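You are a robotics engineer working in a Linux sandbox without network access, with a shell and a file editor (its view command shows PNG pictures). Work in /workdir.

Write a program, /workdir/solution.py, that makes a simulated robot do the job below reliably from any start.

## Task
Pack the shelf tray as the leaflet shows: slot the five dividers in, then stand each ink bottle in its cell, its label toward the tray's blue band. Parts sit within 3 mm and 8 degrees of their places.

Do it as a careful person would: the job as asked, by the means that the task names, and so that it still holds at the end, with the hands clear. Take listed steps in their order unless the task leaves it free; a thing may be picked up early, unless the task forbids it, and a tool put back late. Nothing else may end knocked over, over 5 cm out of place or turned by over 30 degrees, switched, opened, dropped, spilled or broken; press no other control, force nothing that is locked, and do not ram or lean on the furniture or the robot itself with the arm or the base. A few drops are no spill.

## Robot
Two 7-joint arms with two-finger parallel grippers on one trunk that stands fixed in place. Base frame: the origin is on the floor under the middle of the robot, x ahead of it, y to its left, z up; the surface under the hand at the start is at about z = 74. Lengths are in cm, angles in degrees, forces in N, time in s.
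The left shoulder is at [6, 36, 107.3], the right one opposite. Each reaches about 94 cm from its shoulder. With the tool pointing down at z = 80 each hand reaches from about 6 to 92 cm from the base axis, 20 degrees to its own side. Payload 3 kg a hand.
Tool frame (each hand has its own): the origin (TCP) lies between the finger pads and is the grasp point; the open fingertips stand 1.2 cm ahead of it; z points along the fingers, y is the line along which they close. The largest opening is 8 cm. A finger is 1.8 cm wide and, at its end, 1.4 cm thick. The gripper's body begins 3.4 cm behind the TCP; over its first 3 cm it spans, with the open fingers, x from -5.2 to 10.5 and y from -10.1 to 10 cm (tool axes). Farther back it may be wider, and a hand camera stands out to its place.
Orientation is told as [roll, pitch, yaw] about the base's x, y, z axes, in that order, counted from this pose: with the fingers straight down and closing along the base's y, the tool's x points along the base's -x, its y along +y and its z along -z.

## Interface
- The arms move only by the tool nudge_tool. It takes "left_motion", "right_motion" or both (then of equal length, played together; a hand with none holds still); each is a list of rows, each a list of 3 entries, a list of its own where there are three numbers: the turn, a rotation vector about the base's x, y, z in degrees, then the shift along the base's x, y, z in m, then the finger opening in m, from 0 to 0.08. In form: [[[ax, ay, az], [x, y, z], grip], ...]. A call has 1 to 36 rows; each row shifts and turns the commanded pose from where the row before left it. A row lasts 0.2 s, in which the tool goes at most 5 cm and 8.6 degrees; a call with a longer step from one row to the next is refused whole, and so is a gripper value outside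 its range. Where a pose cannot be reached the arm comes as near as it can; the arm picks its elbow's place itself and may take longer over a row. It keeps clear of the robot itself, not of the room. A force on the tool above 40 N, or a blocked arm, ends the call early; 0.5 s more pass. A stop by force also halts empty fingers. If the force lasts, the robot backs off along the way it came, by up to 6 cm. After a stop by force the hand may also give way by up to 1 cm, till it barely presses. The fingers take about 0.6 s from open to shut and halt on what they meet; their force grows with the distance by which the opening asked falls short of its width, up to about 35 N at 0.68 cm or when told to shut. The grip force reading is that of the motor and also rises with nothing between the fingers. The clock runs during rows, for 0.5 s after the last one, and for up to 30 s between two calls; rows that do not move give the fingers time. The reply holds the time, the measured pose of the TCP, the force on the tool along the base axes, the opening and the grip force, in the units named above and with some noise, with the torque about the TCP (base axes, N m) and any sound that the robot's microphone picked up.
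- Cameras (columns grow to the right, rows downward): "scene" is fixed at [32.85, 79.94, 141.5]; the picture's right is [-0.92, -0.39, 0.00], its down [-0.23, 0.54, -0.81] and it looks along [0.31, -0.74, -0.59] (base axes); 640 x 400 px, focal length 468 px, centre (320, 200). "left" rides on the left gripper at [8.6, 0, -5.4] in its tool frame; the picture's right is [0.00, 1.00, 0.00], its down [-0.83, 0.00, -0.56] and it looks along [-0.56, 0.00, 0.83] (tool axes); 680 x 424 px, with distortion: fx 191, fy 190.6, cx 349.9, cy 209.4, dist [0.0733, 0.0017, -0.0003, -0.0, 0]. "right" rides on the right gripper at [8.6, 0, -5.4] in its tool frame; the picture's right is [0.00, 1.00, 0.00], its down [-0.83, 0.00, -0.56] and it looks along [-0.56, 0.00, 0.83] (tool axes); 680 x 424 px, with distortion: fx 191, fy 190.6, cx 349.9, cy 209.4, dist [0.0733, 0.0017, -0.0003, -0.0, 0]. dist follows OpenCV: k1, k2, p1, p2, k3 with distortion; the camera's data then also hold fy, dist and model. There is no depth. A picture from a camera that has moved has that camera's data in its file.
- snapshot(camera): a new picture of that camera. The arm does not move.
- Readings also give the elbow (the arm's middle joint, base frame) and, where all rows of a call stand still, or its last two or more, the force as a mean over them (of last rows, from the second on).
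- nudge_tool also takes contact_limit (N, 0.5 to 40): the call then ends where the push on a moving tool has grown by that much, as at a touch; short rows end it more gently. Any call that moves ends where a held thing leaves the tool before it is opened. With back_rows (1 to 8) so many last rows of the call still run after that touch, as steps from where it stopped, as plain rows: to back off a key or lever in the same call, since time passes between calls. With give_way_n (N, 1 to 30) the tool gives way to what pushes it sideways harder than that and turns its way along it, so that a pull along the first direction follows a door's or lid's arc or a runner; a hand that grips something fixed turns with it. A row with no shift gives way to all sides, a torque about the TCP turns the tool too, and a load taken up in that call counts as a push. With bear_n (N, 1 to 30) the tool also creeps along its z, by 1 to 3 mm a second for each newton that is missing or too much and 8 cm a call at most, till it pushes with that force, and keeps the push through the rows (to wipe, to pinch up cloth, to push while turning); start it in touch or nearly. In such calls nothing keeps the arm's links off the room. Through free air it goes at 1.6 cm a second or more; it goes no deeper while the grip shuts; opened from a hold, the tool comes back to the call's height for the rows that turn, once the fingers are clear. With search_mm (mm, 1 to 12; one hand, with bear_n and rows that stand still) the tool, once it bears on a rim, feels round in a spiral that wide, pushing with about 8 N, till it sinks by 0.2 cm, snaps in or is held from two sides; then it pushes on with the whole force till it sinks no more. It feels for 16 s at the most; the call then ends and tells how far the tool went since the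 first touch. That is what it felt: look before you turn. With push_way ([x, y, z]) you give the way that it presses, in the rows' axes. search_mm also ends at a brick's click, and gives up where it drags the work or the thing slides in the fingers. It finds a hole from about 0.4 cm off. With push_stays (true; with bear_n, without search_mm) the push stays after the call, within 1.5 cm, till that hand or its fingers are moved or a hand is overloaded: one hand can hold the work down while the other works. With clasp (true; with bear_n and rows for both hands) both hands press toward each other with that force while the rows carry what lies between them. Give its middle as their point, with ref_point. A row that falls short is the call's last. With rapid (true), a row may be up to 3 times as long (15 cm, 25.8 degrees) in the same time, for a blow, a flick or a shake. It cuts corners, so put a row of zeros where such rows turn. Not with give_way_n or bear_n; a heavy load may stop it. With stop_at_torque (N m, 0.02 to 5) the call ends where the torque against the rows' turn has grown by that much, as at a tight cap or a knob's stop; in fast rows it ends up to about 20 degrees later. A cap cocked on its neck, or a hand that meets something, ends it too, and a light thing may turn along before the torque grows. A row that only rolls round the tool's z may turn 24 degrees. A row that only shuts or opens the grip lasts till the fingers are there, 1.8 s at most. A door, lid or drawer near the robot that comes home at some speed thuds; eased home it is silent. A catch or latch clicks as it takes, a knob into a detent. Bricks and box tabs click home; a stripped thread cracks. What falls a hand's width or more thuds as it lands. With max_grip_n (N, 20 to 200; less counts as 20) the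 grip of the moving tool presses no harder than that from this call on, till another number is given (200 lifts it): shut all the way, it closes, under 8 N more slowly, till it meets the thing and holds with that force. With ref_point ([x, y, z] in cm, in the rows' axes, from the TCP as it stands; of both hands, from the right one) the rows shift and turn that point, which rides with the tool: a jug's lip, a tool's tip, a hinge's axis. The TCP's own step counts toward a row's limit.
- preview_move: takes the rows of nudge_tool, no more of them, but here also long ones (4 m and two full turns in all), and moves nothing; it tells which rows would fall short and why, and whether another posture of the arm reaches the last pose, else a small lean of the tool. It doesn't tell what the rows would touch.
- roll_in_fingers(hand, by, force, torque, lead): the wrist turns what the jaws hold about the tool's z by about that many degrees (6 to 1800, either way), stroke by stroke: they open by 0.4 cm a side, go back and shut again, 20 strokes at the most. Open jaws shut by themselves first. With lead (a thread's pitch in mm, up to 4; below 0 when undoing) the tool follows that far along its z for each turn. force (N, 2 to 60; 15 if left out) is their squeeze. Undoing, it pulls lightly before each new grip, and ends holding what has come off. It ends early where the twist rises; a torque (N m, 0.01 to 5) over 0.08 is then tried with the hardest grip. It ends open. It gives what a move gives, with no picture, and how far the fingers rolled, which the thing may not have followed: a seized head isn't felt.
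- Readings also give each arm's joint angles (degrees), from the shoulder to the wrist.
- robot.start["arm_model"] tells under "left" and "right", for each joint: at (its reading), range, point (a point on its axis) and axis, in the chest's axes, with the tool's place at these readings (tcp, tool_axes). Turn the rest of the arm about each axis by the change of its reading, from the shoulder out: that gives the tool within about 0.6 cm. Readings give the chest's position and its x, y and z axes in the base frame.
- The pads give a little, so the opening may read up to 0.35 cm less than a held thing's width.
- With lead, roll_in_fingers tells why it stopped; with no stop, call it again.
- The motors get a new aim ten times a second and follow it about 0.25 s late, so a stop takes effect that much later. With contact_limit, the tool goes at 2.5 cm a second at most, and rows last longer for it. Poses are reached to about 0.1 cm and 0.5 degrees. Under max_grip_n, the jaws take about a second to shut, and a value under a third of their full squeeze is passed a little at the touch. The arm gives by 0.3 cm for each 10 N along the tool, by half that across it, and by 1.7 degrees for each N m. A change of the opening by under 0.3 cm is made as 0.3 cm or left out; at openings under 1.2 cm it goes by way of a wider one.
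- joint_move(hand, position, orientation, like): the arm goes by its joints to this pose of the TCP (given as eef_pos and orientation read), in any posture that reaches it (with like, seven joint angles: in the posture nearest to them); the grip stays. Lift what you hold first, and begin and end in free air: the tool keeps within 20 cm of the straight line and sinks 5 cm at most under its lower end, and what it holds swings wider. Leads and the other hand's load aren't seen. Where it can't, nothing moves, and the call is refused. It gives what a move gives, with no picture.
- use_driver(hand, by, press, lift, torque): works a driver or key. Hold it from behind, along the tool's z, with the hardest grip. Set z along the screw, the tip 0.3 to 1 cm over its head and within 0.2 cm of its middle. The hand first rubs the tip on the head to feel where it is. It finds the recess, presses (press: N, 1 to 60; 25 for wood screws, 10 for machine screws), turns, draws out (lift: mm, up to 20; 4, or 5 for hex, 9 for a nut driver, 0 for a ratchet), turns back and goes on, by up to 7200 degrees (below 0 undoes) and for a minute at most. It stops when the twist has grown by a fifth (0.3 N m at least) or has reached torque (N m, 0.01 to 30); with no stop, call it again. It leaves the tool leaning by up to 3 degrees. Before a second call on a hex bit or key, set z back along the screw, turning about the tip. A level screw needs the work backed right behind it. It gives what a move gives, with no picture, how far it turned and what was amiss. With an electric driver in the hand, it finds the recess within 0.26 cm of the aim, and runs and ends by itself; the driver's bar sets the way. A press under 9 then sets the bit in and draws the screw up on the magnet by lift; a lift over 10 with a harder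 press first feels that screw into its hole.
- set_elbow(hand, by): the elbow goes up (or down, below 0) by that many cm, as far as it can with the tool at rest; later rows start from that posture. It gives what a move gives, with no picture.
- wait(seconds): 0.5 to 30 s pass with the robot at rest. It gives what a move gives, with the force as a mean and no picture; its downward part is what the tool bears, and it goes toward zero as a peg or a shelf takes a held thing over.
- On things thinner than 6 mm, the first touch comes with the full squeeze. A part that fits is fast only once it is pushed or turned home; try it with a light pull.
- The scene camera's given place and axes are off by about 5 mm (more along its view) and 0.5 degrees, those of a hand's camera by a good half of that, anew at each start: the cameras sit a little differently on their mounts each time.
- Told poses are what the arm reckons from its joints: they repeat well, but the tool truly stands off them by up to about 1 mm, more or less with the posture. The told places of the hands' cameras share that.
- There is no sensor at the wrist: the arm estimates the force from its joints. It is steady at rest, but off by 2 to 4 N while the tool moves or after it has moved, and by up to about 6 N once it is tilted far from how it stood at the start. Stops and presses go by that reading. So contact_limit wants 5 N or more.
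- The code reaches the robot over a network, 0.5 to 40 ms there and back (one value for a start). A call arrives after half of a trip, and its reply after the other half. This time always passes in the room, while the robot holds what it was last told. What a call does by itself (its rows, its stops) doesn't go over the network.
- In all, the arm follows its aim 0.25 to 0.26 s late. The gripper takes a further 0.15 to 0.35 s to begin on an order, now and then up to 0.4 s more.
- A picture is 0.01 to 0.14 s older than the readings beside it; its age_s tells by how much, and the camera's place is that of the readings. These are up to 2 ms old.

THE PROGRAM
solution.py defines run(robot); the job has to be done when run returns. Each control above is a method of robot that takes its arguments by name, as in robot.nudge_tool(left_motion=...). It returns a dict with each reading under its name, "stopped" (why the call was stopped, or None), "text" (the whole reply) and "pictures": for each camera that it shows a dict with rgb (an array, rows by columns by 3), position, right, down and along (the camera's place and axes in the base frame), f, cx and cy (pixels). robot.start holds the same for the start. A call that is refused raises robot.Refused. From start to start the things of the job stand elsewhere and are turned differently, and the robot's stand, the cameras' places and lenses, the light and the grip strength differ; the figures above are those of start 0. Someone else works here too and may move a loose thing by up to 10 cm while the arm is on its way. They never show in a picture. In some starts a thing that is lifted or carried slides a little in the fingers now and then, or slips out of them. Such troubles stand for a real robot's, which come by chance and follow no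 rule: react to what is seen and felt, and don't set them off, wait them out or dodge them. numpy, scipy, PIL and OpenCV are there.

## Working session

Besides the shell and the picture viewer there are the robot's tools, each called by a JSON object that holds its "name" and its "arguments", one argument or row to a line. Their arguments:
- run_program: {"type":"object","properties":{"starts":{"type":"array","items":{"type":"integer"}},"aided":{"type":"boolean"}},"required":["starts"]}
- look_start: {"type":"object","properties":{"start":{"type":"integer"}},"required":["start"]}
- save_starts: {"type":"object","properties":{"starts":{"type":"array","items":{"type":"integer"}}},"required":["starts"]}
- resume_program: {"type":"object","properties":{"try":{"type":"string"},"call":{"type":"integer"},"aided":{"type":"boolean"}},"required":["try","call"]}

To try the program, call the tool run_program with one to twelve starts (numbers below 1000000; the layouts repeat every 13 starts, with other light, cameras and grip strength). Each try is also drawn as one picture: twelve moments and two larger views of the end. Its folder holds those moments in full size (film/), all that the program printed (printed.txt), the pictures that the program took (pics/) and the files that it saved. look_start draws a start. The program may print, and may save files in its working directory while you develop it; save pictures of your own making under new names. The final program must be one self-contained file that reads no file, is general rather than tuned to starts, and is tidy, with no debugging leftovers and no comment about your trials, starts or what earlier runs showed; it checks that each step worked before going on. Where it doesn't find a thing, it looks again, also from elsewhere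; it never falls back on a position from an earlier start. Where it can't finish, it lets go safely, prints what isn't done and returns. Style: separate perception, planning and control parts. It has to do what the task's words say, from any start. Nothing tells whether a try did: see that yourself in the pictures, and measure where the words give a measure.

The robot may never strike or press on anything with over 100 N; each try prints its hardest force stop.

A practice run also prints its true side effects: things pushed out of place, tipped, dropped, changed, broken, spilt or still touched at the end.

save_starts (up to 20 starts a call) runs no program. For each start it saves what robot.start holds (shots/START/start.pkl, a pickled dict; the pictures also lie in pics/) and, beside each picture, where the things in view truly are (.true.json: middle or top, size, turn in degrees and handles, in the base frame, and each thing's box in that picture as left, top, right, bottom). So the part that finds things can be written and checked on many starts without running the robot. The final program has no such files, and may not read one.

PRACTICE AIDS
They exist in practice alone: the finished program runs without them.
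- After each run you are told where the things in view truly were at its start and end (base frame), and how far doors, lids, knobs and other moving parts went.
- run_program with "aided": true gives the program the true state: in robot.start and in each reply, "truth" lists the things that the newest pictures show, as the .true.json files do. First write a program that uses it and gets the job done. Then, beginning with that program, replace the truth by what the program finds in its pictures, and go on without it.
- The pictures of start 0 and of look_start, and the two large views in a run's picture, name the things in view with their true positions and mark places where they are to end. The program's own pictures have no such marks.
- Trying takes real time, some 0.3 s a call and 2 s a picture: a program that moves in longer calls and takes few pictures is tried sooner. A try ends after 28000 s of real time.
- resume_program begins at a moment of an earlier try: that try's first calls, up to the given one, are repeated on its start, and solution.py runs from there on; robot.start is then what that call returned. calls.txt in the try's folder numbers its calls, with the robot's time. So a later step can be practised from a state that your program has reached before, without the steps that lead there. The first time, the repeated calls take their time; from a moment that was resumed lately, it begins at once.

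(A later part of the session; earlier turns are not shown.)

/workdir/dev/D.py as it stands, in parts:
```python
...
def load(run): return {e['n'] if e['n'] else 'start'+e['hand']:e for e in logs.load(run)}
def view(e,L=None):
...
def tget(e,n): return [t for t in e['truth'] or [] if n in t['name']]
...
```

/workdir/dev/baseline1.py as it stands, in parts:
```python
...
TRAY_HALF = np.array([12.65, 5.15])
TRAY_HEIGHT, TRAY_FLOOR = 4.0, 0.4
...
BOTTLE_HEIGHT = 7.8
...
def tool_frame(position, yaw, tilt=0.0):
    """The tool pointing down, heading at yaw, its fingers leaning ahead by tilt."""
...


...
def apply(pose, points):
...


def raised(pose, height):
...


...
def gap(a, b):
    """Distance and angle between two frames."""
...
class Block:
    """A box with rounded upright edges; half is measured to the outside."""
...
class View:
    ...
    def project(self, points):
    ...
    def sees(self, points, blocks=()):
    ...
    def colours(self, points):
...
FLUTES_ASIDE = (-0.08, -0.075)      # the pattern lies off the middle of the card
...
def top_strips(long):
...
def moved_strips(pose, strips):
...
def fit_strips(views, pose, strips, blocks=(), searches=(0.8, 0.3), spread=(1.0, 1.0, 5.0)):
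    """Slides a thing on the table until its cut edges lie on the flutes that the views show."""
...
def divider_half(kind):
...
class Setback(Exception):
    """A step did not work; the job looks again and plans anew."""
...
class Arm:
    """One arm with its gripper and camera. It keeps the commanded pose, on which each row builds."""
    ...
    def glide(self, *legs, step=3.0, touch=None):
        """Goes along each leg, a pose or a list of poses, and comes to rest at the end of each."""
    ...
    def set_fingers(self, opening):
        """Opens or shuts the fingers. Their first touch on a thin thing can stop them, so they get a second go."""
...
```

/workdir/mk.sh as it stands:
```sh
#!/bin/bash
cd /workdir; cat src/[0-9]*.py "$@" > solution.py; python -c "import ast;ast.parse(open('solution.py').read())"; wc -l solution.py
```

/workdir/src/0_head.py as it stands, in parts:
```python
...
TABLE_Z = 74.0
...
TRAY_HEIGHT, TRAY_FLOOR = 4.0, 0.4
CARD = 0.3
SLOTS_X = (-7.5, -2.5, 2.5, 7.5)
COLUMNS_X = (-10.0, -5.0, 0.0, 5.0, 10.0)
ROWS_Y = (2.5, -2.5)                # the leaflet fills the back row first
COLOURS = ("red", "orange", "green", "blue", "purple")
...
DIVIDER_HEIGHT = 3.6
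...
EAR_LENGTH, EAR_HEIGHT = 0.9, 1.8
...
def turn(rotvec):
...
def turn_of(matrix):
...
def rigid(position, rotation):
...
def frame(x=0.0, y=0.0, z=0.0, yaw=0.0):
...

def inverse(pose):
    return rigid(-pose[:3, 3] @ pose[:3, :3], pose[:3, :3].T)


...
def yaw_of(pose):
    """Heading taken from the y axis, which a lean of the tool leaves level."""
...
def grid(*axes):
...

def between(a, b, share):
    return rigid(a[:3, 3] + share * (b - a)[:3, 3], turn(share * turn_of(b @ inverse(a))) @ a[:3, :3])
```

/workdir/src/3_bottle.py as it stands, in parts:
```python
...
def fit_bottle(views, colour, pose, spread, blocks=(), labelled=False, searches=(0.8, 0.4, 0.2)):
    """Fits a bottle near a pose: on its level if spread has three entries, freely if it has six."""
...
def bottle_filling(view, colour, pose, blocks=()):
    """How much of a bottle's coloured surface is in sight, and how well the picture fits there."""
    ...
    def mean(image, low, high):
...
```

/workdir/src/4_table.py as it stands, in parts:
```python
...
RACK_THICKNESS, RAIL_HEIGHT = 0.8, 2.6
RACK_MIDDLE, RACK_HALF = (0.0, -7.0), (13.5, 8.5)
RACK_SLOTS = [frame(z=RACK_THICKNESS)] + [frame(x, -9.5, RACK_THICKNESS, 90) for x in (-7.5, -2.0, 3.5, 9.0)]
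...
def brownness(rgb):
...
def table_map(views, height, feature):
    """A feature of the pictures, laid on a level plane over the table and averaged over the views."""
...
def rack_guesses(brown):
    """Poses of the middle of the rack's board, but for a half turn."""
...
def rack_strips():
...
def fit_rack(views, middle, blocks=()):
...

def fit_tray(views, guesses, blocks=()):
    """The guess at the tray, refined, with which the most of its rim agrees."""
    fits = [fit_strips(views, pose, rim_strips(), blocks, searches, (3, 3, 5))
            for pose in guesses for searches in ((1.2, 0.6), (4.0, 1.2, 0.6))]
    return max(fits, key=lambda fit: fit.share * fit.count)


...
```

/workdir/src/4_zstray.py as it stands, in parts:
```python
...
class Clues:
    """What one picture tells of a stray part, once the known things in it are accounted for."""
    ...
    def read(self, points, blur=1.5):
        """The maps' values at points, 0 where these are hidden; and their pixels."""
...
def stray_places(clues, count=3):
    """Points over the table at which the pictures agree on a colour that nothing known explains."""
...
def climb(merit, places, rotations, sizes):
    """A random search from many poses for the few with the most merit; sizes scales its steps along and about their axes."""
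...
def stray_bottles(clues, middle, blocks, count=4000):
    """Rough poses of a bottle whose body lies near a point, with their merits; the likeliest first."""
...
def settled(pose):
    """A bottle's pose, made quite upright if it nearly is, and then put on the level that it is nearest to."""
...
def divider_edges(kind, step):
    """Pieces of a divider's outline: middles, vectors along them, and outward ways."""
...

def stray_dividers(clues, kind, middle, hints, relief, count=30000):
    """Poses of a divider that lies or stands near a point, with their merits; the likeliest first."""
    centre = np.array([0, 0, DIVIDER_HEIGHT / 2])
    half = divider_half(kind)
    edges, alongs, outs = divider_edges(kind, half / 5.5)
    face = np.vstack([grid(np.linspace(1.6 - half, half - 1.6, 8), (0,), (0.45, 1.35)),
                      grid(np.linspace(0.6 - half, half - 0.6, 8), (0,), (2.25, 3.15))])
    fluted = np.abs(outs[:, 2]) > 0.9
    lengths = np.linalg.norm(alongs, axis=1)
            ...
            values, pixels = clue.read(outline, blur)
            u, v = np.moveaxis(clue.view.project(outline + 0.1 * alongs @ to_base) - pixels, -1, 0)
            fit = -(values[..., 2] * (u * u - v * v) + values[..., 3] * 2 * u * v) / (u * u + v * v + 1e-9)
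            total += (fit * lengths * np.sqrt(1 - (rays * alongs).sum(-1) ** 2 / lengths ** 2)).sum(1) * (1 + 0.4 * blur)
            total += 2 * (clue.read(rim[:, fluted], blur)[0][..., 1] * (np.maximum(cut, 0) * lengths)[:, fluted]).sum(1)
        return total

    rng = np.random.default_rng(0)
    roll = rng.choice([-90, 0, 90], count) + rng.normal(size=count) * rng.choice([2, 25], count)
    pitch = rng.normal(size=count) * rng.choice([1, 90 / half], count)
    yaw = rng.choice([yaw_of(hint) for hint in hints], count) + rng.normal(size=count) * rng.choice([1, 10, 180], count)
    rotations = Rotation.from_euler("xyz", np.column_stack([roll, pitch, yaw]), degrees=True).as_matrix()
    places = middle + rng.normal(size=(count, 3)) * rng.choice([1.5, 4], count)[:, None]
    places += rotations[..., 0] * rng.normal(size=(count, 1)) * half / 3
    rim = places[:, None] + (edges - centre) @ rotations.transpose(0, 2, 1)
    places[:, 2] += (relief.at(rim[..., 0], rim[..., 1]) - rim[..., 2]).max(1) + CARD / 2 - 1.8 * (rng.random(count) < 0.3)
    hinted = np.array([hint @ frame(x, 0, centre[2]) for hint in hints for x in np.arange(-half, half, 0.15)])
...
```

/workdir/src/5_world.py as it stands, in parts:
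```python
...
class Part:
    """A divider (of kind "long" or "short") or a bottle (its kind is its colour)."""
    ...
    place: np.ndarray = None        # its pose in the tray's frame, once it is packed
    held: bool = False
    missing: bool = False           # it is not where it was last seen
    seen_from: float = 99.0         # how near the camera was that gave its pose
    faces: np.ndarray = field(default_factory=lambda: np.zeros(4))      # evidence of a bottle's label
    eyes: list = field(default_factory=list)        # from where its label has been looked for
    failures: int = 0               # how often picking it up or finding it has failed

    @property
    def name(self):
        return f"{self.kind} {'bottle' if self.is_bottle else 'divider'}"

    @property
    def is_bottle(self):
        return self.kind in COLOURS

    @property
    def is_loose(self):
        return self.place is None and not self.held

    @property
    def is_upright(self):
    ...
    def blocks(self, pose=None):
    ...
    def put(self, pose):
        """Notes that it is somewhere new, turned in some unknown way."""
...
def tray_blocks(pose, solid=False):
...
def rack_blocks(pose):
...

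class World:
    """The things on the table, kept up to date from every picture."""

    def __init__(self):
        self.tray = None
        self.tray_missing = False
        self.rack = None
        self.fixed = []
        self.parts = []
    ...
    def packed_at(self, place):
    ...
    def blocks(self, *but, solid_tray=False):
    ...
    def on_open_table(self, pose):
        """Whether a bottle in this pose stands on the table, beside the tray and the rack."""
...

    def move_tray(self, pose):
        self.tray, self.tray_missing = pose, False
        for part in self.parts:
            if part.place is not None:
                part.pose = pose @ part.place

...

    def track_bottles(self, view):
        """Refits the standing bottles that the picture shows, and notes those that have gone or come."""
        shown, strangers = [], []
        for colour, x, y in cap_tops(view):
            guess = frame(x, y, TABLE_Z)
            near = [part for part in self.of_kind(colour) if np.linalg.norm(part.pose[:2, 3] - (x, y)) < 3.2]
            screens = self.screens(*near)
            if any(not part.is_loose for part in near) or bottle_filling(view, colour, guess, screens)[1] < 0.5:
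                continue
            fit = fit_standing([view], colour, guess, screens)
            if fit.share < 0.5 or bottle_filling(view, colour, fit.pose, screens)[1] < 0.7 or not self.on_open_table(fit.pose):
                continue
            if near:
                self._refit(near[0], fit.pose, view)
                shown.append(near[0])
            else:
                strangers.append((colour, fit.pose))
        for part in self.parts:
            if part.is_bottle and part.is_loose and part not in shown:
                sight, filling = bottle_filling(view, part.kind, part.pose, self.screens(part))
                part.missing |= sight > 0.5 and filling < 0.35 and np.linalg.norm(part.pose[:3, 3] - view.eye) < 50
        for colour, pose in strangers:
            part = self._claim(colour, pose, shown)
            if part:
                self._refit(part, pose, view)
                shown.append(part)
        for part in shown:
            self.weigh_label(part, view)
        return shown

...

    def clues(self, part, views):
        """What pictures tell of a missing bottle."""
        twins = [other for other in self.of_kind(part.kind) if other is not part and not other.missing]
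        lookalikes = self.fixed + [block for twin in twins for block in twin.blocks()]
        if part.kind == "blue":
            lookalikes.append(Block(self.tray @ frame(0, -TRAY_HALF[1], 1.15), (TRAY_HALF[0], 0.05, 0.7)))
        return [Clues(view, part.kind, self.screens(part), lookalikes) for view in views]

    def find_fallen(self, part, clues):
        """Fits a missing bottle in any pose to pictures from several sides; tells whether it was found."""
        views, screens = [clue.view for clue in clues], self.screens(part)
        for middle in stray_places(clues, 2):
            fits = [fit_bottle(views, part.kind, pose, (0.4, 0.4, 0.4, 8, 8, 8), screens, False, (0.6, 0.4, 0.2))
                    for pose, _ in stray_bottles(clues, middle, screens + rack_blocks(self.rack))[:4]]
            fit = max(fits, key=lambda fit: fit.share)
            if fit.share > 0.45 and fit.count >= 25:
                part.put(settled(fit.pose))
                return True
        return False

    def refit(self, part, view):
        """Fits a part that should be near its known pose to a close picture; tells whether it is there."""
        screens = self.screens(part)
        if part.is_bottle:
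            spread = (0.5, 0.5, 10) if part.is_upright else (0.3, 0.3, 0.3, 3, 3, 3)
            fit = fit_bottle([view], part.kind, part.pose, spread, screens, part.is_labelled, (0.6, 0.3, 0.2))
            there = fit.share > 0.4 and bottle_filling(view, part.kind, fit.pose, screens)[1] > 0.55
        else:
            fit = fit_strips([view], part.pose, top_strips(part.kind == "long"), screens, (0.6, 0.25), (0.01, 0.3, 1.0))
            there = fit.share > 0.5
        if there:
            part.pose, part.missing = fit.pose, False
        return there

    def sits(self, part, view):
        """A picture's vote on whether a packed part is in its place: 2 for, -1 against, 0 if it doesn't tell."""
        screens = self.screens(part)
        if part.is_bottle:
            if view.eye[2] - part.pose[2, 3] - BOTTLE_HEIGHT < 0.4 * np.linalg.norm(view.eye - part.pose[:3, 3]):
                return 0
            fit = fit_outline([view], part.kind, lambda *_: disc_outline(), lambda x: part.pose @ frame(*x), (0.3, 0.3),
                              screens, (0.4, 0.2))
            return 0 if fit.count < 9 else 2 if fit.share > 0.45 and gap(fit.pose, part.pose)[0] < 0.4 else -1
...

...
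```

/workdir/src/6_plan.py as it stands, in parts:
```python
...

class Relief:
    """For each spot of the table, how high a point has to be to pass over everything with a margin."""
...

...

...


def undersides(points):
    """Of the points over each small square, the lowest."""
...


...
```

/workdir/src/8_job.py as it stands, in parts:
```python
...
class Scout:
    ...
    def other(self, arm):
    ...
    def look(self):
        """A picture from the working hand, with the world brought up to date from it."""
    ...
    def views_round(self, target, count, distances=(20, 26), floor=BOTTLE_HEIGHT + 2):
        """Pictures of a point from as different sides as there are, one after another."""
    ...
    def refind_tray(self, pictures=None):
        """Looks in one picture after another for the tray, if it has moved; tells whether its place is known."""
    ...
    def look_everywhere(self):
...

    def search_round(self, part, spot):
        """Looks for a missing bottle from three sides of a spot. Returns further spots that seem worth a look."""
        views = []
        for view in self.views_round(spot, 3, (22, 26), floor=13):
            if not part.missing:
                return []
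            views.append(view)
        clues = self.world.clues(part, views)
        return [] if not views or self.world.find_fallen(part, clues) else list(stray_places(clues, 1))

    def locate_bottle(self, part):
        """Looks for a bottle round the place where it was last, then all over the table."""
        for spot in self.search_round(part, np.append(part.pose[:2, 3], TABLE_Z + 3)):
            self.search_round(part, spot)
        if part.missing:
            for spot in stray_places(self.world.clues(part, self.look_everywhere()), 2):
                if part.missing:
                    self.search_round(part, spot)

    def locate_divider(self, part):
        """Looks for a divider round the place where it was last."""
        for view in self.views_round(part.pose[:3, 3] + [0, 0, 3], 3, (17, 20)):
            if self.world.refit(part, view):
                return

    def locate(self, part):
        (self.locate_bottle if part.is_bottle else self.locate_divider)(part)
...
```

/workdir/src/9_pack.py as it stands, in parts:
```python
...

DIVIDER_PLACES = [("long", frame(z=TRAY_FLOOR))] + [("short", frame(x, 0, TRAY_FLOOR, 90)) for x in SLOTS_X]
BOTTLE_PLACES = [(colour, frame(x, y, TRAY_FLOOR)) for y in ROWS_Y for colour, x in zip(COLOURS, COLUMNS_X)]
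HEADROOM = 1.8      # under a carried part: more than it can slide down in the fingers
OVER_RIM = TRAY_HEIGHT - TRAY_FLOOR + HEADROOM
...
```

```bash
cd /workdir; cat > dev/e2.py <<'EOF'


def run(robot):
    arm = Arm(robot, 'left')
    for tilt in (0, 25):
      for g in (8, 5, 3.6, 1.8, 0.5):
        arm.grip = g
        arm.glide(tool_frame([50, 30, 77], 0, tilt), step=4.5)
        hit = arm.glide(tool_frame([50, 30, 74.3], 0, tilt), step=0.15, touch=5)
        r = robot.wait(seconds=0.5)
        print(tilt, g, hit, r['left_eef_pos'], r['left_wrist_force'], r['left_opening'])
        if g == 5:
            arm.set_fingers(3.6); r = robot.wait(seconds=0.5)
            print('   closed', r['left_eef_pos'], r['left_wrist_force'], r['left_opening'])
        arm.glide(raised(arm.aim, 1.5))
    arm.glide(raised(arm.aim, 15))
EOF
./mk.sh dev/e2.py
```

```text
2306 solution.py
```

{"name": "run_program", "arguments": {
  "starts": [0],
  "aided": true
}}

```text
start 0: the program ran to its end; ended at 74 s after 45 calls; force stops 0; side effects: none; picture: runs/013_start0/film.png
truly, at the start (base frame, cm): shelf tray middle [59.3, 4.1, 76.0], turned -83.0 degrees; long divider middle [78.9, 36.9, 76.6], turned -72.0 degrees; short divider middle [67.6, 41.2, 76.6], turned 18.0 degrees; short divider middle [69.2, 35.9, 76.6], turned 18.0 degrees; short divider middle [70.9, 30.7, 76.6], turned 18.0 degrees; short divider middle [72.6, 25.4, 76.6], turned 18.0 degrees; red ink bottle middle [75.2, -21.6, 77.9], turned -103.0 degrees; red ink bottle middle [62.4, -16.4, 77.9], turned -10.0 degrees; orange ink bottle middle [75.8, 9.6, 77.9], turned 108.0 degrees; orange ink bottle middle [60.9, -24.7, 77.9], turned -79.0 degrees; green ink bottle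 middle [73.2, -13.3, 77.9], turned -37.0 degrees; green ink bottle middle [57.0, -38.9, 77.9], turned -81.0 degrees; blue ink bottle middle [83.8, -25.7, 77.9], turned -29.0 degrees; blue ink bottle middle [40.6, -25.6, 77.9], turned 84.0 degrees; purple ink bottle middle [70.5, -29.4, 77.9], turned -99.0 degrees; purple ink bottle middle [43.2, -0.4, 77.9], turned -149.0 degrees
truly, at the end (base frame, cm): shelf tray middle [59.3, 4.1, 76.0], turned -83.0 degrees; long divider middle [78.9, 36.9, 76.6], turned -72.0 degrees; short divider middle [67.6, 41.2, 76.6], turned 18.0 degrees; short divider middle [69.2, 35.9, 76.6], turned 18.0 degrees; short divider middle [70.9, 30.7, 76.6], turned 18.0 degrees; short divider middle [72.6, 25.4, 76.6], turned 18.0 degrees; red ink bottle middle [75.2, -21.6, 77.9], turned -103.0 degrees; red ink bottle middle [62.4, -16.4, 77.9], turned -10.0 degrees; orange ink bottle middle [75.8, 9.6, 77.9], turned 108.0 degrees; orange ink bottle middle [60.9, -24.7, 77.9], turned -79.0 degrees; green ink bottle middle [73.2, -13.3, 77.9], turned -37.0 degrees; green ink bottle middle [57.0, -38.9, 77.9], turned -81.0 degrees; blue ink bottle middle [83.8, -25.7, 77.9], turned -29.0 degrees; blue ink bottle middle [40.6, -25.6, 77.9], turned 84.0 degrees; purple ink bottle middle [70.5, -29.4, 77.9], turned -99.0 degrees; purple ink bottle middle [43.2, -0.4, 77.9], turned -149.0 degrees
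0 8 True [50.04, 30.05, 75.25] [-0.2, 0.5, 0.2] 8.0
0 5 True [50.0, 30.01, 75.27] [-0.3, 0.8, 0.6] 5.0
   closed [50.0, 30.01, 75.27] [-0.4, 0.9, 0.7] 3.6
0 3.6 True [49.98, 29.99, 75.27] [-1.1, 0.0, -0.3] 3.6
0 1.8 True [50.03, 30.0, 75.28] [0.1, 0.7, -0.4] 1.8
0 0.5 True [50.0, 29.99, 75.25] [0.0, 0.2, -1.3] 0.4
25 8 True [49.98, 29.97, 75.53] [0.5, 1.2, -0.2] 8.0
25 5 True [50.0, 29.99, 75.52] [0.1, 0.8, 0.0] 5.0
   closed [50.0, 29.99, 75.52] [0.3, 1.3, 0.0] 3.6
25 3.6 True [50.03, 30.02, 75.52] [0.0, 1.3, 1.1] 3.6
25 1.8 True [50.04, 30.04, 75.52] [0.0, 0.2, 0.1] 1.8
25 0.5 True [49.95, 30.0, 75.52] [-0.2, 1.1, -0.3] 0.4
```

```bash
cd /workdir; cp -r src dev/src_before_recovery; python - <<'EOF'
import re
def sub(p,old,new,n=1):
    s=open(p).read(); assert old in s,(p,old); open(p,'w').write(s.replace(old,new,n))

# ---- head: places
sub('src/0_head.py','''def inverse(pose):''','''def tilt_of(pose):
    return np.degrees(np.arccos(np.clip(pose[2, 2], -1, 1)))


def inverse(pose):''')
s=open('src/0_head.py').read()
s=s.replace('''def between(a, b, share):
    return rigid(a[:3, 3] + share * (b - a)[:3, 3], turn(share * turn_of(b @ inverse(a))) @ a[:3, :3])
''','''def between(a, b, share):
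    return rigid(a[:3, 3] + share * (b - a)[:3, 3], turn(share * turn_of(b @ inverse(a))) @ a[:3, :3])


# What goes where in the tray, in the leaflet's order.
DIVIDER_PLACES = [("long", frame(z=TRAY_FLOOR))] + [("short", frame(x, 0, TRAY_FLOOR, 90)) for x in SLOTS_X]
BOTTLE_PLACES = [(colour, frame(x, y, TRAY_FLOOR)) for y in ROWS_Y for colour, x in zip(COLOURS, COLUMNS_X)]
''')
open('src/0_head.py','w').write(s)
sub('src/9_pack.py','''DIVIDER_PLACES = [("long", frame(z=TRAY_FLOOR))] + [("short", frame(x, 0, TRAY_FLOOR, 90)) for x in SLOTS_X]
BOTTLE_PLACES = [(colour, frame(x, y, TRAY_FLOOR)) for y in ROWS_Y for colour, x in zip(COLOURS, COLUMNS_X)]
''','')

# ---- stray dividers
s=open('src/4_zstray.py').read()
i=s.index('def stray_dividers(')
s=s[:i]+'''class DividerSearch:
    """Looks for the pose in which a divider's face, outline and flutes fit some pictures best."""
    CENTRE = np.array([0, 0, DIVIDER_HEIGHT / 2])

    def __init__(self, clues, kind):
        self.clues, self.half = clues, divider_half(kind)
        edges, self.alongs, self.outs = divider_edges(kind, self.half / 5.5)
        face = np.vstack([grid(np.linspace(1.6 - self.half, self.half - 1.6, 8), (0,), (0.45, 1.35)),
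                          grid(np.linspace(0.6 - self.half, self.half - 0.6, 8), (0,), (2.25, 3.15))])
        self.edges, self.face = edges - self.CENTRE, face - self.CENTRE

    def merit(self, places, rotations, blur):
        to_base, across = rotations.transpose(0, 2, 1), rotations[:, None, :, 1]
        rim, inner = places[:, None] + self.edges @ to_base, places[:, None] + self.face @ to_base
        fluted, lengths = np.abs(self.outs[:, 2]) > 0.9, np.linalg.norm(self.alongs, axis=1)
        total = -30 * np.maximum(TABLE_Z - rim[..., 2].min(1), 0)
        for clue in self.clues:
            rays = (clue.view.eye - places)[:, None] @ rotations - self.edges
            rays /= np.linalg.norm(rays, axis=-1, keepdims=True)
            side, cut = np.sign(rays[..., 1:2]) * CARD / 2, (rays * self.outs).sum(-1)
            values = clue.read(inner + side[:, :1] * across, blur)[0]
            total += values[..., 0].mean(1) * np.abs(rays[..., 1]).mean(1) * self.half * DIVIDER_HEIGHT
            outline = rim + side * np.where(cut > 0, -1, 1)[..., None] * across
            values, pixels = clue.read(outline, blur)
            u, v = np.moveaxis(clue.view.project(outline + 0.1 * self.alongs @ to_base) - pixels, -1, 0)
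            fit = -(values[..., 2] * (u * u - v * v) + values[..., 3] * 2 * u * v) / (u * u + v * v + 1e-9)
            total += (fit * np.sqrt(lengths ** 2 - (rays * self.alongs).sum(-1) ** 2)).sum(1) * (1 + 0.4 * blur)
            flutes = clue.read(rim[:, fluted], blur)[0][..., 1]
            total += 2 * (flutes * (np.maximum(cut, 0) * lengths)[:, fluted]).sum(1)
        return total

    def _best(self, places, rotations, sizes):
        """The best pose, and its merit for each picture and each cm of half the divider's length."""
        pose, merit = climb(self.merit, places, rotations, np.array(sizes))[0]
        return pose @ frame(*-self.CENTRE), merit / len(self.clues) / self.half

    def anywhere(self, middle, hints, heights, count=30000):
        """Tries poses that rest on heights(x, y) round a point, and some hinted ones slid along themselves."""
        rng = np.random.default_rng(0)

        def scatter(*sizes):
            return rng.normal(size=count) * rng.choice(sizes, count)

        angles = [rng.choice([-90, 0, 90, 180], count, p=[0.3, 0.3, 0.3, 0.1]) + scatter(2, 25), scatter(1, 90 / self.half),
                  rng.choice([yaw_of(hint) for hint in hints], count) + scatter(1, 10, 180)]
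        rotations = Rotation.from_euler("xyz", np.column_stack(angles), degrees=True).as_matrix()
        places = middle + rng.normal(size=(count, 3)) * rng.choice([1.5, 4], count)[:, None]
        places += rotations[..., 0] * scatter(self.half / 3)[:, None]
        rim = places[:, None] + self.edges @ rotations.transpose(0, 2, 1)
        places[:, 2] += (heights(rim[..., 0], rim[..., 1]) - rim[..., 2]).max(1) + CARD / 2
        places[:, 2] -= EAR_HEIGHT * (rng.random(count) < 0.3)
        hinted = np.array([hint @ frame(x, 0, self.CENTRE[2]) for hint in hints
                           for x in np.arange(-self.half, self.half, 0.15)])
        return self._best(np.vstack([places, hinted[:, :3, 3]]), np.vstack([rotations, hinted[:, :3, :3]]),
                          (self.half / 4, 0.6, 0.6, 16, 50 / self.half, 50 / self.half))

    def upright(self, pose, freedom):
        """Slides an upright divider along itself; as far as freedom, from 0 to 1, allows, also sideways."""
        tries = np.array([pose @ frame(x, 0, self.CENTRE[2]) for x in np.linspace(-0.8, 0.8, 150)])
        return self._best(tries[:, :3, 3], tries[:, :3, :3], (0.4, 0.2 * freedom, 0, 0, 0, 15 / self.half * freedom))[0]
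'''
open('src/4_zstray.py','w').write(s)
EOF
grep -n "rack_strips\|fit_rack" src/*.py
```

```text
src/4_table.py:104:def rack_strips():
src/4_table.py:108:def fit_rack(views, middle, blocks=()):
src/4_table.py:109:    fits = [fit_strips(views, middle @ frame(yaw=yaw) @ inverse(frame(*RACK_MIDDLE)), rack_strips(), blocks, (1.4, 0.6, 0.3))
src/8_job.py:172:                fit = fit_rack(close, guess)
```

```bash
cd /workdir; cat > dev/ed.py <<'EOF'
def sub(p,old,new,n=1):
    p='/workdir/src/'+p; s=open(p).read(); assert old in s,(p,old); open(p,'w').write(s.replace(old,new,n))
def cut(p,a,b):
    """removes and returns the text from a up to b"""
    p='/workdir/src/'+p; s=open(p).read(); i=s.index(a); j=s.index(b,i) if b else len(s); open(p,'w').write(s[:i]+s[j:]); return s[i:j]
def swap(p,a,b,new):
    p='/workdir/src/'+p; s=open(p).read(); i=s.index(a); j=s.index(b,i) if b else len(s); open(p,'w').write(s[:i]+new+s[j:])
EOF
cd dev; python - <<'EOF'
from ed import *
relief=cut('6_plan.py','class Relief:','def undersides')
sub('5_world.py','class World:',relief+'class World:')
swap('4_table.py','def rack_strips():','def fit_tray','''def fit_rack(views, middle, filled):
    """Fits the rack by the dividers in the filled ones of its slots."""
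    strips = np.vstack([moved_strips(frame(*FLUTES_ASIDE) @ RACK_SLOTS[k], top_strips(k == 0)) for k in filled])
    fits = [fit_strips(views, middle @ frame(yaw=yaw) @ inverse(frame(*RACK_MIDDLE)), strips, (), (1.4, 0.6, 0.3))
            for yaw in (0, 180)]
    return max(fits, key=lambda fit: fit.share)


''')
sub('8_job.py','fit_rack(close, guess)','fit_rack(close, guess, range(len(RACK_SLOTS)))')
sub('5_world.py','''    def move_tray(self, pose):''','''    def is_ready(self, part):
        """Whether a loose part stands on the open table or in the rack, and so is known well enough to be packed."""
        if part.is_bottle:
            return self.on_open_table(part.pose)
        return part.is_upright and np.isclose(part.pose[2, 3] - TABLE_Z, (0, RACK_THICKNESS), atol=0.01).any()

    def racked(self):
        """The dividers that were last seen in the rack, by the numbers of their slots."""
        return {k: part for k, slot in enumerate(RACK_SLOTS) for part in self.parts
                if part.is_loose and not part.is_bottle and gap(part.pose, self.rack @ slot)[0] < 0.8}

    def move_tray(self, pose):''')
sub('5_world.py','''    def track_bottles(self, view):''','''    def track_rack(self, views):
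        """Follows the rack, with the dividers in it, if some pictures show it elsewhere."""
        racked = self.racked()
        if any(part.missing for part in racked.values()):
            fit = fit_rack(views, rack_guesses(table_map(views, RACK_THICKNESS, brownness))[0], racked)
            if fit.share > 0.65 and fit.count >= 4 and gap(fit.pose, self.rack)[0] > 1.5:
                self.rack = fit.pose
                for k, part in racked.items():
                    part.pose = self.rack @ RACK_SLOTS[k]

    def track_bottles(self, view):''')
swap('5_world.py','    def clues(self, part, views):','    def sits(self, part, view):','''    def clues(self, part, views):
        """What pictures tell of a missing part."""
        family = [other for other in self.parts if not other.missing
                  and (other.kind == part.kind if part.is_bottle else not other.is_bottle)]
        alike = [block for other in family for block in other.blocks()]
        rims = [Block(wall.pose @ frame(z=TRAY_HEIGHT / 2 - 0.1), (*wall.half[:2], 0.1)) for wall in tray_blocks(self.tray)[1:]]
        rack, band = rack_blocks(self.rack), Block(self.tray @ frame(0, -TRAY_HALF[1], 1.15), (TRAY_HALF[0], 0.05, 0.7))
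        lookalikes = self.fixed + alike + rack + [band] * (part.kind == "blue")
        return [Clues(view, part.kind, self.screens(part) + rack, lookalikes, alike + rims) for view in views]

    def find_bottle(self, part, clues):
        """Fits a missing bottle in any pose to pictures from several sides; tells whether it was found."""
        views, screens = [clue.view for clue in clues], self.screens(part)
        for middle in stray_places(clues, 2):
            fits = [fit_bottle(views, part.kind, pose, (0.4, 0.4, 0.4, 8, 8, 8), screens, False, (0.6, 0.4, 0.2))
                    for pose, _ in stray_bottles(clues, middle, screens + rack_blocks(self.rack))[:4]]
            fit = max(fits, key=lambda fit: fit.share)
            if fit.share > 0.45 and fit.count >= 25:
                part.put(settled(fit.pose))
                return True
        return False

    def find_divider(self, part, clues, spot):
        """Fits a missing divider in any pose to pictures from several sides of a spot; tells whether it was found."""
        taken = [k for k, other in self.racked().items() if not other.missing]
        slots = [self.rack @ slot for k, slot in enumerate(RACK_SLOTS) if k not in taken and (k == 0) == (part.kind == "long")]
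        places = [place for kind, place in DIVIDER_PLACES if kind == part.kind and not self.packed_at(place)]
        hints = [part.pose, *slots, *(self.tray @ place for place in places)]
        heights = Relief(self.screens(part) + rack_blocks(self.rack), 0, 0, 0).at
        search = DividerSearch(clues, part.kind)
        pose, merit = max((search.anywhere(middle, hints, heights) for middle in [*stray_places(clues, 2), spot]),
                          key=lambda found: found[1])
        if merit < 2.05:
            return False
        part.put(pose)
        on_table = frame(*apply(pose, search.CENTRE)[:2], TABLE_Z, yaw_of(pose))
        for seat in [*slots, on_table]:
            seated = search.seated(pose, seat)
            if seated is not None:
                part.pose = search.upright(seated, freedom=float(seat is on_table))
        for place in places:
            seated = search.seated(pose, self.tray @ place)
            if seated is not None and gap(seated, self.tray @ place)[0] < 0.5:
                part.place, part.pose = place, self.tray @ place
        return True

    def refit(self, part, view):
        """Fits a part that should be near its known pose to a close picture; tells whether it is there."""
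        screens, pose = self.screens(part), part.pose
        if part.is_bottle:
            spread = (0.5, 0.5, 10) if part.is_upright else (0.3, 0.3, 0.3, 3, 3, 3)
            fit = fit_bottle([view], part.kind, pose, spread, screens, part.is_labelled, (0.6, 0.3, 0.2))
            pose, there = fit.pose, fit.share > 0.4 and bottle_filling(view, part.kind, fit.pose, screens)[1] > 0.55
        elif self.is_ready(part):
            fit = fit_strips([view], pose, top_strips(part.kind == "long"), screens, (0.6, 0.25), (0.01, 0.3, 1.0))
            pose, there = fit.pose, fit.share > 0.5
        else:
            face = apply(pose, grid(np.linspace(-0.7, 0.7, 12) * divider_half(part.kind), (0,), (0.9, 1.8, 2.7)))
            there = (brownness(view.colours(face)) < 0.3)[view.sees(face, screens)].sum() < len(face) / 2
        if there:
            part.pose, part.missing = pose, False
        return there

''')
sub('4_zstray.py','''    def upright(self, pose, freedom):''','''    def seated(self, pose, seat):
        """The pose in a seat, slid along and either way round, that is all but the same as a pose; else None."""
        offset = inverse(seat) @ pose
        seated = seat @ frame(apply(offset, self.CENTRE)[0], yaw=180 * (offset[0, 0] < 0))
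        outline = self.edges + self.CENTRE
        return seated if np.linalg.norm(apply(pose, outline) - apply(seated, outline), axis=1).max() < 0.45 else None

    def upright(self, pose, freedom):''')
swap('8_job.py','    def search_round(self, part, spot):',None,'''    def search_round(self, part, spot):
        """Looks for a missing part from several sides of a spot. Returns further spots that seem worth a look."""
        world, views = self.world, []
        for view in self.views_round(spot, 4, (22, 26) if part.is_bottle else (18, 22), floor=13 if part.is_bottle else 11):
            if not part.missing:
                return []
            views.append(view)
        if not views or not self.refind_tray():
            return []
        world.track_rack(views)
        clues = world.clues(part, views)
        found = world.find_bottle(part, clues) if part.is_bottle else world.find_divider(part, clues, spot)
        return [] if found else list(stray_places(clues, 1))

    def locate(self, part):
        """Looks for a missing part round the place where it was last, then all over the table."""
        for spot in self.search_round(part, np.append(part.middle[:2], TABLE_Z + 2.5)):
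            self.search_round(part, spot)
        if part.missing:
            for spot in stray_places(self.world.clues(part, self.look_everywhere()), 3):
                if part.missing:
                    self.search_round(part, spot)
        if part.missing:
            part.failures += 1
            raise Setback(f"the {part.name} was not found")
''')
sub('5_world.py','''    @property
    def is_loose(self):''','''    @property
    def middle(self):
        return apply(self.pose, [0, 0, (BOTTLE_HEIGHT if self.is_bottle else DIVIDER_HEIGHT) / 2])

    @property
    def is_loose(self):''')
EOF
cat > w7.py <<'EOF'
from D import *
import time
cases=pickle.load(open('cases.pkl','rb'))
FOUND=pickle.load(open('found.pkl','rb'))
def setup(k):
    c=cases[k]; L=load(c['run']); t=c['t']; kind=t['name'].split()[0]
    e=L[c['ns'][-1]]; w=world(e); part=[p for p in w.parts if p.missing and not p.is_bottle][0]
    vs=[view(L[n]) for n in c['ns']]
    w.parts+=[Part(kk,p) for j,(r,kk,p) in FOUND.items() if r==c['run'] and j<k]; w.fixed=w.fixed[:2]
    return c,t,w,part,vs
def describe(p):
    c=apply(p,[0,0,1.8]); return f"{c.round(2)} yaw {np.degrees(np.arctan2(p[1,0],p[0,0])):.1f} tilt {tilt_of(p):.0f} pitch {np.degrees(np.arcsin(p[2,0])):.0f}"
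if __name__=='__main__':
  out={}
  for k in (eval(sys.argv[1]) if len(sys.argv)>1 else range(len(cases))):
    c,t,w,part,vs=setup(k); t0=time.time()
    part.pose=frame(*part.pose[:2,3],74,yaw_of(part.pose))
    ok=w.find_divider(part,w.clues(part,vs),np.append(part.pose[:2,3],76.5))
    err=(np.array(t['centre'])-part.middle)@part.pose[:3,:3]
    print(k,part.kind,ok,'ready' if w.is_ready(part) else '     ','packed' if part.place is not None else '',f"{time.time()-t0:.0f}s err",err,describe(part.pose),'|',t['yaw'],t['tilt'],flush=True)
    out[k]=part.pose
  pickle.dump(out,open(f'poses_{sys.argv[2]}.pkl','wb'))
EOF
(python w7.py "range(0,15)" a > a.log 2>&1 & python w7.py "range(15,30)" b > b.log 2>&1; wait); cat a.log b.log
```

```text
0 short True        17s err [ 0.06 -0.07  0.01] [58.45 11.72 76.21] yaw 7.0 tilt 179 pitch -0 | 7.0 1
1 short True        18s err [-0.07  0.04 -0.06] [58.87  8.67 78.06] yaw 7.1 tilt 2 pitch 0 | 7.0 0
2 short True        18s err [-0.02 -0.05 -0.05] [60.73  3.46 78.15] yaw 8.7 tilt 91 pitch -1 | 8.0 90
3 short True        18s err [-0.    0.03 -0.14] [73.14 16.96 74.07] yaw 15.3 tilt 90 pitch -0 | 15.0 90
4 long True        20s err [ 0.06 -0.05 -0.08] [69.32 15.24 77.55] yaw 87.4 tilt 91 pitch -6 | -93.0 91
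5 short True ready  17s err [-0.08  0.09  0.  ] [66.74 37.29 76.6 ] yaw -22.8 tilt 0 pitch 0 | -23.0 0
6 short True        16s err [ 0.05 -0.06  0.1 ] [65.61 33.81 75.91] yaw -23.1 tilt 127 pitch -1 | -23.0 123
7 long True ready  17s err [ 0.23 -0.14  0.  ] [67.42 39.27 76.6 ] yaw -61.5 tilt 0 pitch 0 | -61.0 0
8 short True ready  16s err [-0.09  0.25  0.  ] [55.6  40.82 76.6 ] yaw 28.5 tilt 0 pitch 0 | 29.0 0
9 short True ready  16s err [ 0.11 -0.04  0.  ] [47.57 26.41 75.8 ] yaw 148.9 tilt 0 pitch 0 | -31.0 0
10 short True ready  14s err [-0.09  0.24  0.  ] [60.99 31.23 76.6 ] yaw 28.5 tilt 0 pitch 0 | 29.0 0
11 short True        18s err [-0.13  0.07 -0.18] [65.04 18.25 74.48] yaw 3.4 tilt 105 pitch -0 | 4.0 103
12 short True        15s err [-0.02  0.03 -0.04] [86.42 33.56 74.07] yaw -6.0 tilt 89 pitch -0 | -6.0 90
13 short True        14s err [-0.    0.09 -0.09] [78.16 27.22 75.41] yaw -13.4 tilt 95 pitch -13 | -13.0 93
14 short True        14s err [-0.06  0.06  0.03] [70.86  4.94 77.97] yaw 0.7 tilt 1 pitch 0 | 1.0 1
15 short True ready  17s err [0.14 0.02 0.  ] [61.65 11.1  75.8 ] yaw -8.0 tilt 0 pitch 0 | -8.0 0
16 short True        16s err [ 0.12 -0.08  0.05] [54.57 11.94 78.18] yaw 5.7 tilt 90 pitch 1 | 6.0 90
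17 short True ready  23s err [0.09 0.03 0.  ] [62.02 35.65 75.8 ] yaw 16.6 tilt 0 pitch 0 | 17.0 0
18 long True        22s err [0.08 0.01 0.09] [52.23 15.44 75.71] yaw -17.6 tilt 15 pitch -0 | -17.0 19
19 short True        17s err [ 0.03 -0.05 -0.03] [43.97 14.2  77.82] yaw -112.2 tilt 34 pitch -25 | -112.0 34
20 short True        17s err [-0.05  0.05  0.14] [64.6  37.31 75.94] yaw -24.9 tilt 124 pitch 1 | -25.0 123
21 short True ready  21s err [0.07 0.02 0.  ] [51.65 44.14 76.6 ] yaw 31.3 tilt 0 pitch 0 | 31.0 0
22 short True ready  17s err [0.04 0.05 0.  ] [54.5  39.44 76.6 ] yaw 31.3 tilt 0 pitch 0 | 31.0 0
23 short True        13s err [ 0.13  0.04 -0.05] [59.38 20.53 74.06] yaw 11.1 tilt 91 pitch 0 | 12.0 90
24 short True        13s err [ 0.14 -0.04 -0.02] [61.05  0.43 78.01] yaw 7.1 tilt 2 pitch 1 | 8.0 0
25 long True        14s err [-0.71  0.02 -0.12] [66.05 20.63 78.41] yaw -100.7 tilt 8 pitch 8 | -101.0 8
26 short True        16s err [0.04 0.08 0.04] [57.33 14.47 76.13] yaw 34.0 tilt 74 pitch -21 | 34.0 75
27 short True        16s err [-1.14 -4.63 -3.43] [64.85 14.34 79.28] yaw -100.6 tilt 8 pitch 8 | -69.0 114
28 short True        14s err [-0.03  0.01 -0.02] [55.91 33.57 75.71] yaw -27.4 tilt 76 pitch 16 | -28.0 77
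29 short True ready  15s err [0.06 0.39 0.  ] [62.95 40.24 76.6 ] yaw -13.6 tilt 0 pitch 0 | -13.0 0
```

```bash
cd /workdir/dev; python - <<'EOF'
from ed import *
sub('4_zstray.py','rng.choice([-90, 0, 90, 180], count, p=[0.3, 0.3, 0.3, 0.1])','rng.choice([-90, 0, 90], count)')
from w7 import *
for k in (7,8,10,29,21,5):
    c=cases[k]; L=logs.load(c['run']); print(k,c['run'],c['ns']); last=None
    for e in L:
        if e['kind']=='snap' and e['state'] and e['state']['rack'] is not None and e['n']<=c['ns'][-1]:
            r=e['state']['rack']; ps=[apply(inverse(r),t['centre'])[:2].round(2).tolist() for t in tget(e,'divider') if abs(t['centre'][2]-76.6)<0.15 or 'holder' in t['name']]
            if ps!=last and (last is None or e['n']==c['ns'][-1]): print('  ',e['n'],ps); last=ps
EOF
```

```text
7 010_start15 [49, 52, 55, 57]
   35 [[-0.26, -0.14], [-7.7, -9.64], [-2.2, -9.56], [3.26, -9.57], [8.77, -9.49], [-0.19, -7.13]]
8 010_start15 [71, 73, 75, 78]
   35 [[-0.26, -0.14], [-7.7, -9.64], [-2.2, -9.56], [3.26, -9.57], [8.77, -9.49], [-0.19, -7.13]]
   78 [[-0.26, -0.14], [-7.75, -9.73], [-2.2, -9.56], [3.26, -9.57], [8.77, -9.49], [-0.19, -7.13]]
10 010_start15 [110, 112, 114, 116]
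   35 [[-0.26, -0.14], [-7.7, -9.64], [-2.2, -9.56], [3.26, -9.57], [8.77, -9.49], [-0.19, -7.13]]
   116 [[-0.26, -0.14], [-7.75, -9.73], [3.26, -9.57], [8.77, -9.49], [-0.19, -7.13]]
29 010_start22 [131, 133, 135, 137]
   35 [[-0.0, 0.06], [-7.48, -9.46], [-2.02, -9.48], [3.54, -9.48], [8.97, -9.4]]
   137 [[-7.89, -9.46]]
21 010_start20 [62, 64, 66, 68]
   34 [[-0.0, 0.15], [-7.52, -9.32], [-2.0, -9.29], [3.47, -9.34], [8.99, -9.3]]
   68 [[-7.52, -9.32], [-2.05, -9.37], [3.47, -9.34], [8.94, -9.39]]
5 010_start14 [74, 76, 79, 81]
   40 [[-0.01, 0.02], [-7.54, -9.43], [-2.02, -9.39], [3.44, -9.48], [8.96, -9.44]]
   81 [[-7.59, -9.56], [-1.98, -9.48], [3.39, -9.61], [8.96, -9.44]]
```

```bash
cd /workdir/dev; cat > x4.py <<'EOF'
from D import *
for d in sorted(glob.glob('/workdir/runs/00[89]*')+glob.glob('/workdir/runs/01[02]*')):
    run=os.path.basename(d); L=logs.load(run)
    es=[e for e in L if e['kind']=='snap' and e['state'] and e['tag'].endswith('take>look')]
    if not es: continue
    e=es[0]; v=view(e); w=world(e); T=tget(e,'divider'); 
    def err(r):
        out=[]
        for k,s in enumerate(RACK_SLOTS):
            p=r@s; c=apply(p,[0,0,1.8]); t=min([t for t in T if 'holder' not in t['name']],key=lambda t:np.linalg.norm(t['centre']-c)); out.append((t['centre']-c)@p[:3,0])
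        return np.array([out[0],np.mean(out[1:])])
    strips=np.vstack([moved_strips(frame(*FLUTES_ASIDE) @ RACK_SLOTS[k], top_strips(k == 0)) for k in range(5)])
    f=fit_strips([v],w.rack,strips,w.screens(),(0.6,0.25),(0.3,0.3,1.0))
    pre=[view(x) for x in L if x['kind']=='snap' and 'find_rack' in x['tag']]
    g=fit_strips([v]+pre,w.rack,strips,w.screens(),(0.6,0.25),(0.3,0.3,1.0))
    print(run,e['hand'][0],len(pre),err(w.rack),err(f.pose),'%.2f'%f.share,f.count,err(g.pose))
EOF
python x4.py
```

```text
008_start0 l 1 [-0.08 -0.07] [-0.03 -0.02] 0.92 12 [-0.05 -0.03]
008_start1 l 1 [-0.1   0.03] [-0.09  0.04] 0.92 13 [-0.09  0.03]
008_start2 l 1 [-0.12 -0.01] [-0.12 -0.02] 1.00 12 [-0.12 -0.02]
008_start5 l 1 [0.02 0.07] [0.04 0.1 ] 1.00 10 [0.03 0.08]
009_start10 l 1 [-0.06 -0.04] [ 0.02 -0.07] 1.00 11 [-0.03 -0.04]
009_start11 l 1 [0.04 0.02] [ 0.07 -0.01] 1.00 12 [0.06 0.  ]
009_start12 l 1 [-0.06  0.13] [-0.09  0.12] 0.92 13 [-0.07  0.12]
009_start3 l 1 [-0.02  0.04] [-0.05  0.  ] 1.00 9 [-0.04  0.01]
009_start4 l 1 [ 0.09 -0.08] [ 0.1  -0.05] 1.00 10 [ 0.09 -0.06]
009_start6 l 1 [-0.01  0.15] [0.03 0.11] 0.92 13 [0.01 0.12]
009_start7 l 1 [-0.13  0.02] [-0.04 -0.02] 1.00 10 [-0.09 -0.02]
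009_start9 l 1 [0.06 0.08] [0.01 0.08] 1.00 12 [0.04 0.08]
010_start13 l 1 [-0.08 -0.01] [-0.14  0.03] 1.00 12 [-0.11  0.02]
010_start14 l 1 [-0.01  0.06] [-0.13  0.02] 1.00 12 [-0.09  0.03]
010_start15 l 1 [-0.26 -0.07] [-0.16 -0.  ] 1.00 12 [-0.23 -0.02]
010_start16 l 1 [-0.07 -0.  ] [-0.09  0.04] 0.91 11 [-0.08  0.01]
010_start17 l 1 [-0.11  0.06] [0.01 0.13] 1.00 10 [-0.09  0.1 ]
010_start19 l 1 [-0.04 -0.01] [-0.02  0.  ] 1.00 12 [-0.03 -0.  ]
010_start20 l 1 [-0.    0.19] [-0.03  0.14] 0.90 10 [-0.03  0.14]
010_start22 l 1 [-0.    0.04] [-0.02  0.02] 1.00 12 [-0.02  0.03]
012_start34 l 1 [-0.03  0.03] [-0.07  0.02] 1.00 12 [-0.05  0.02]
```

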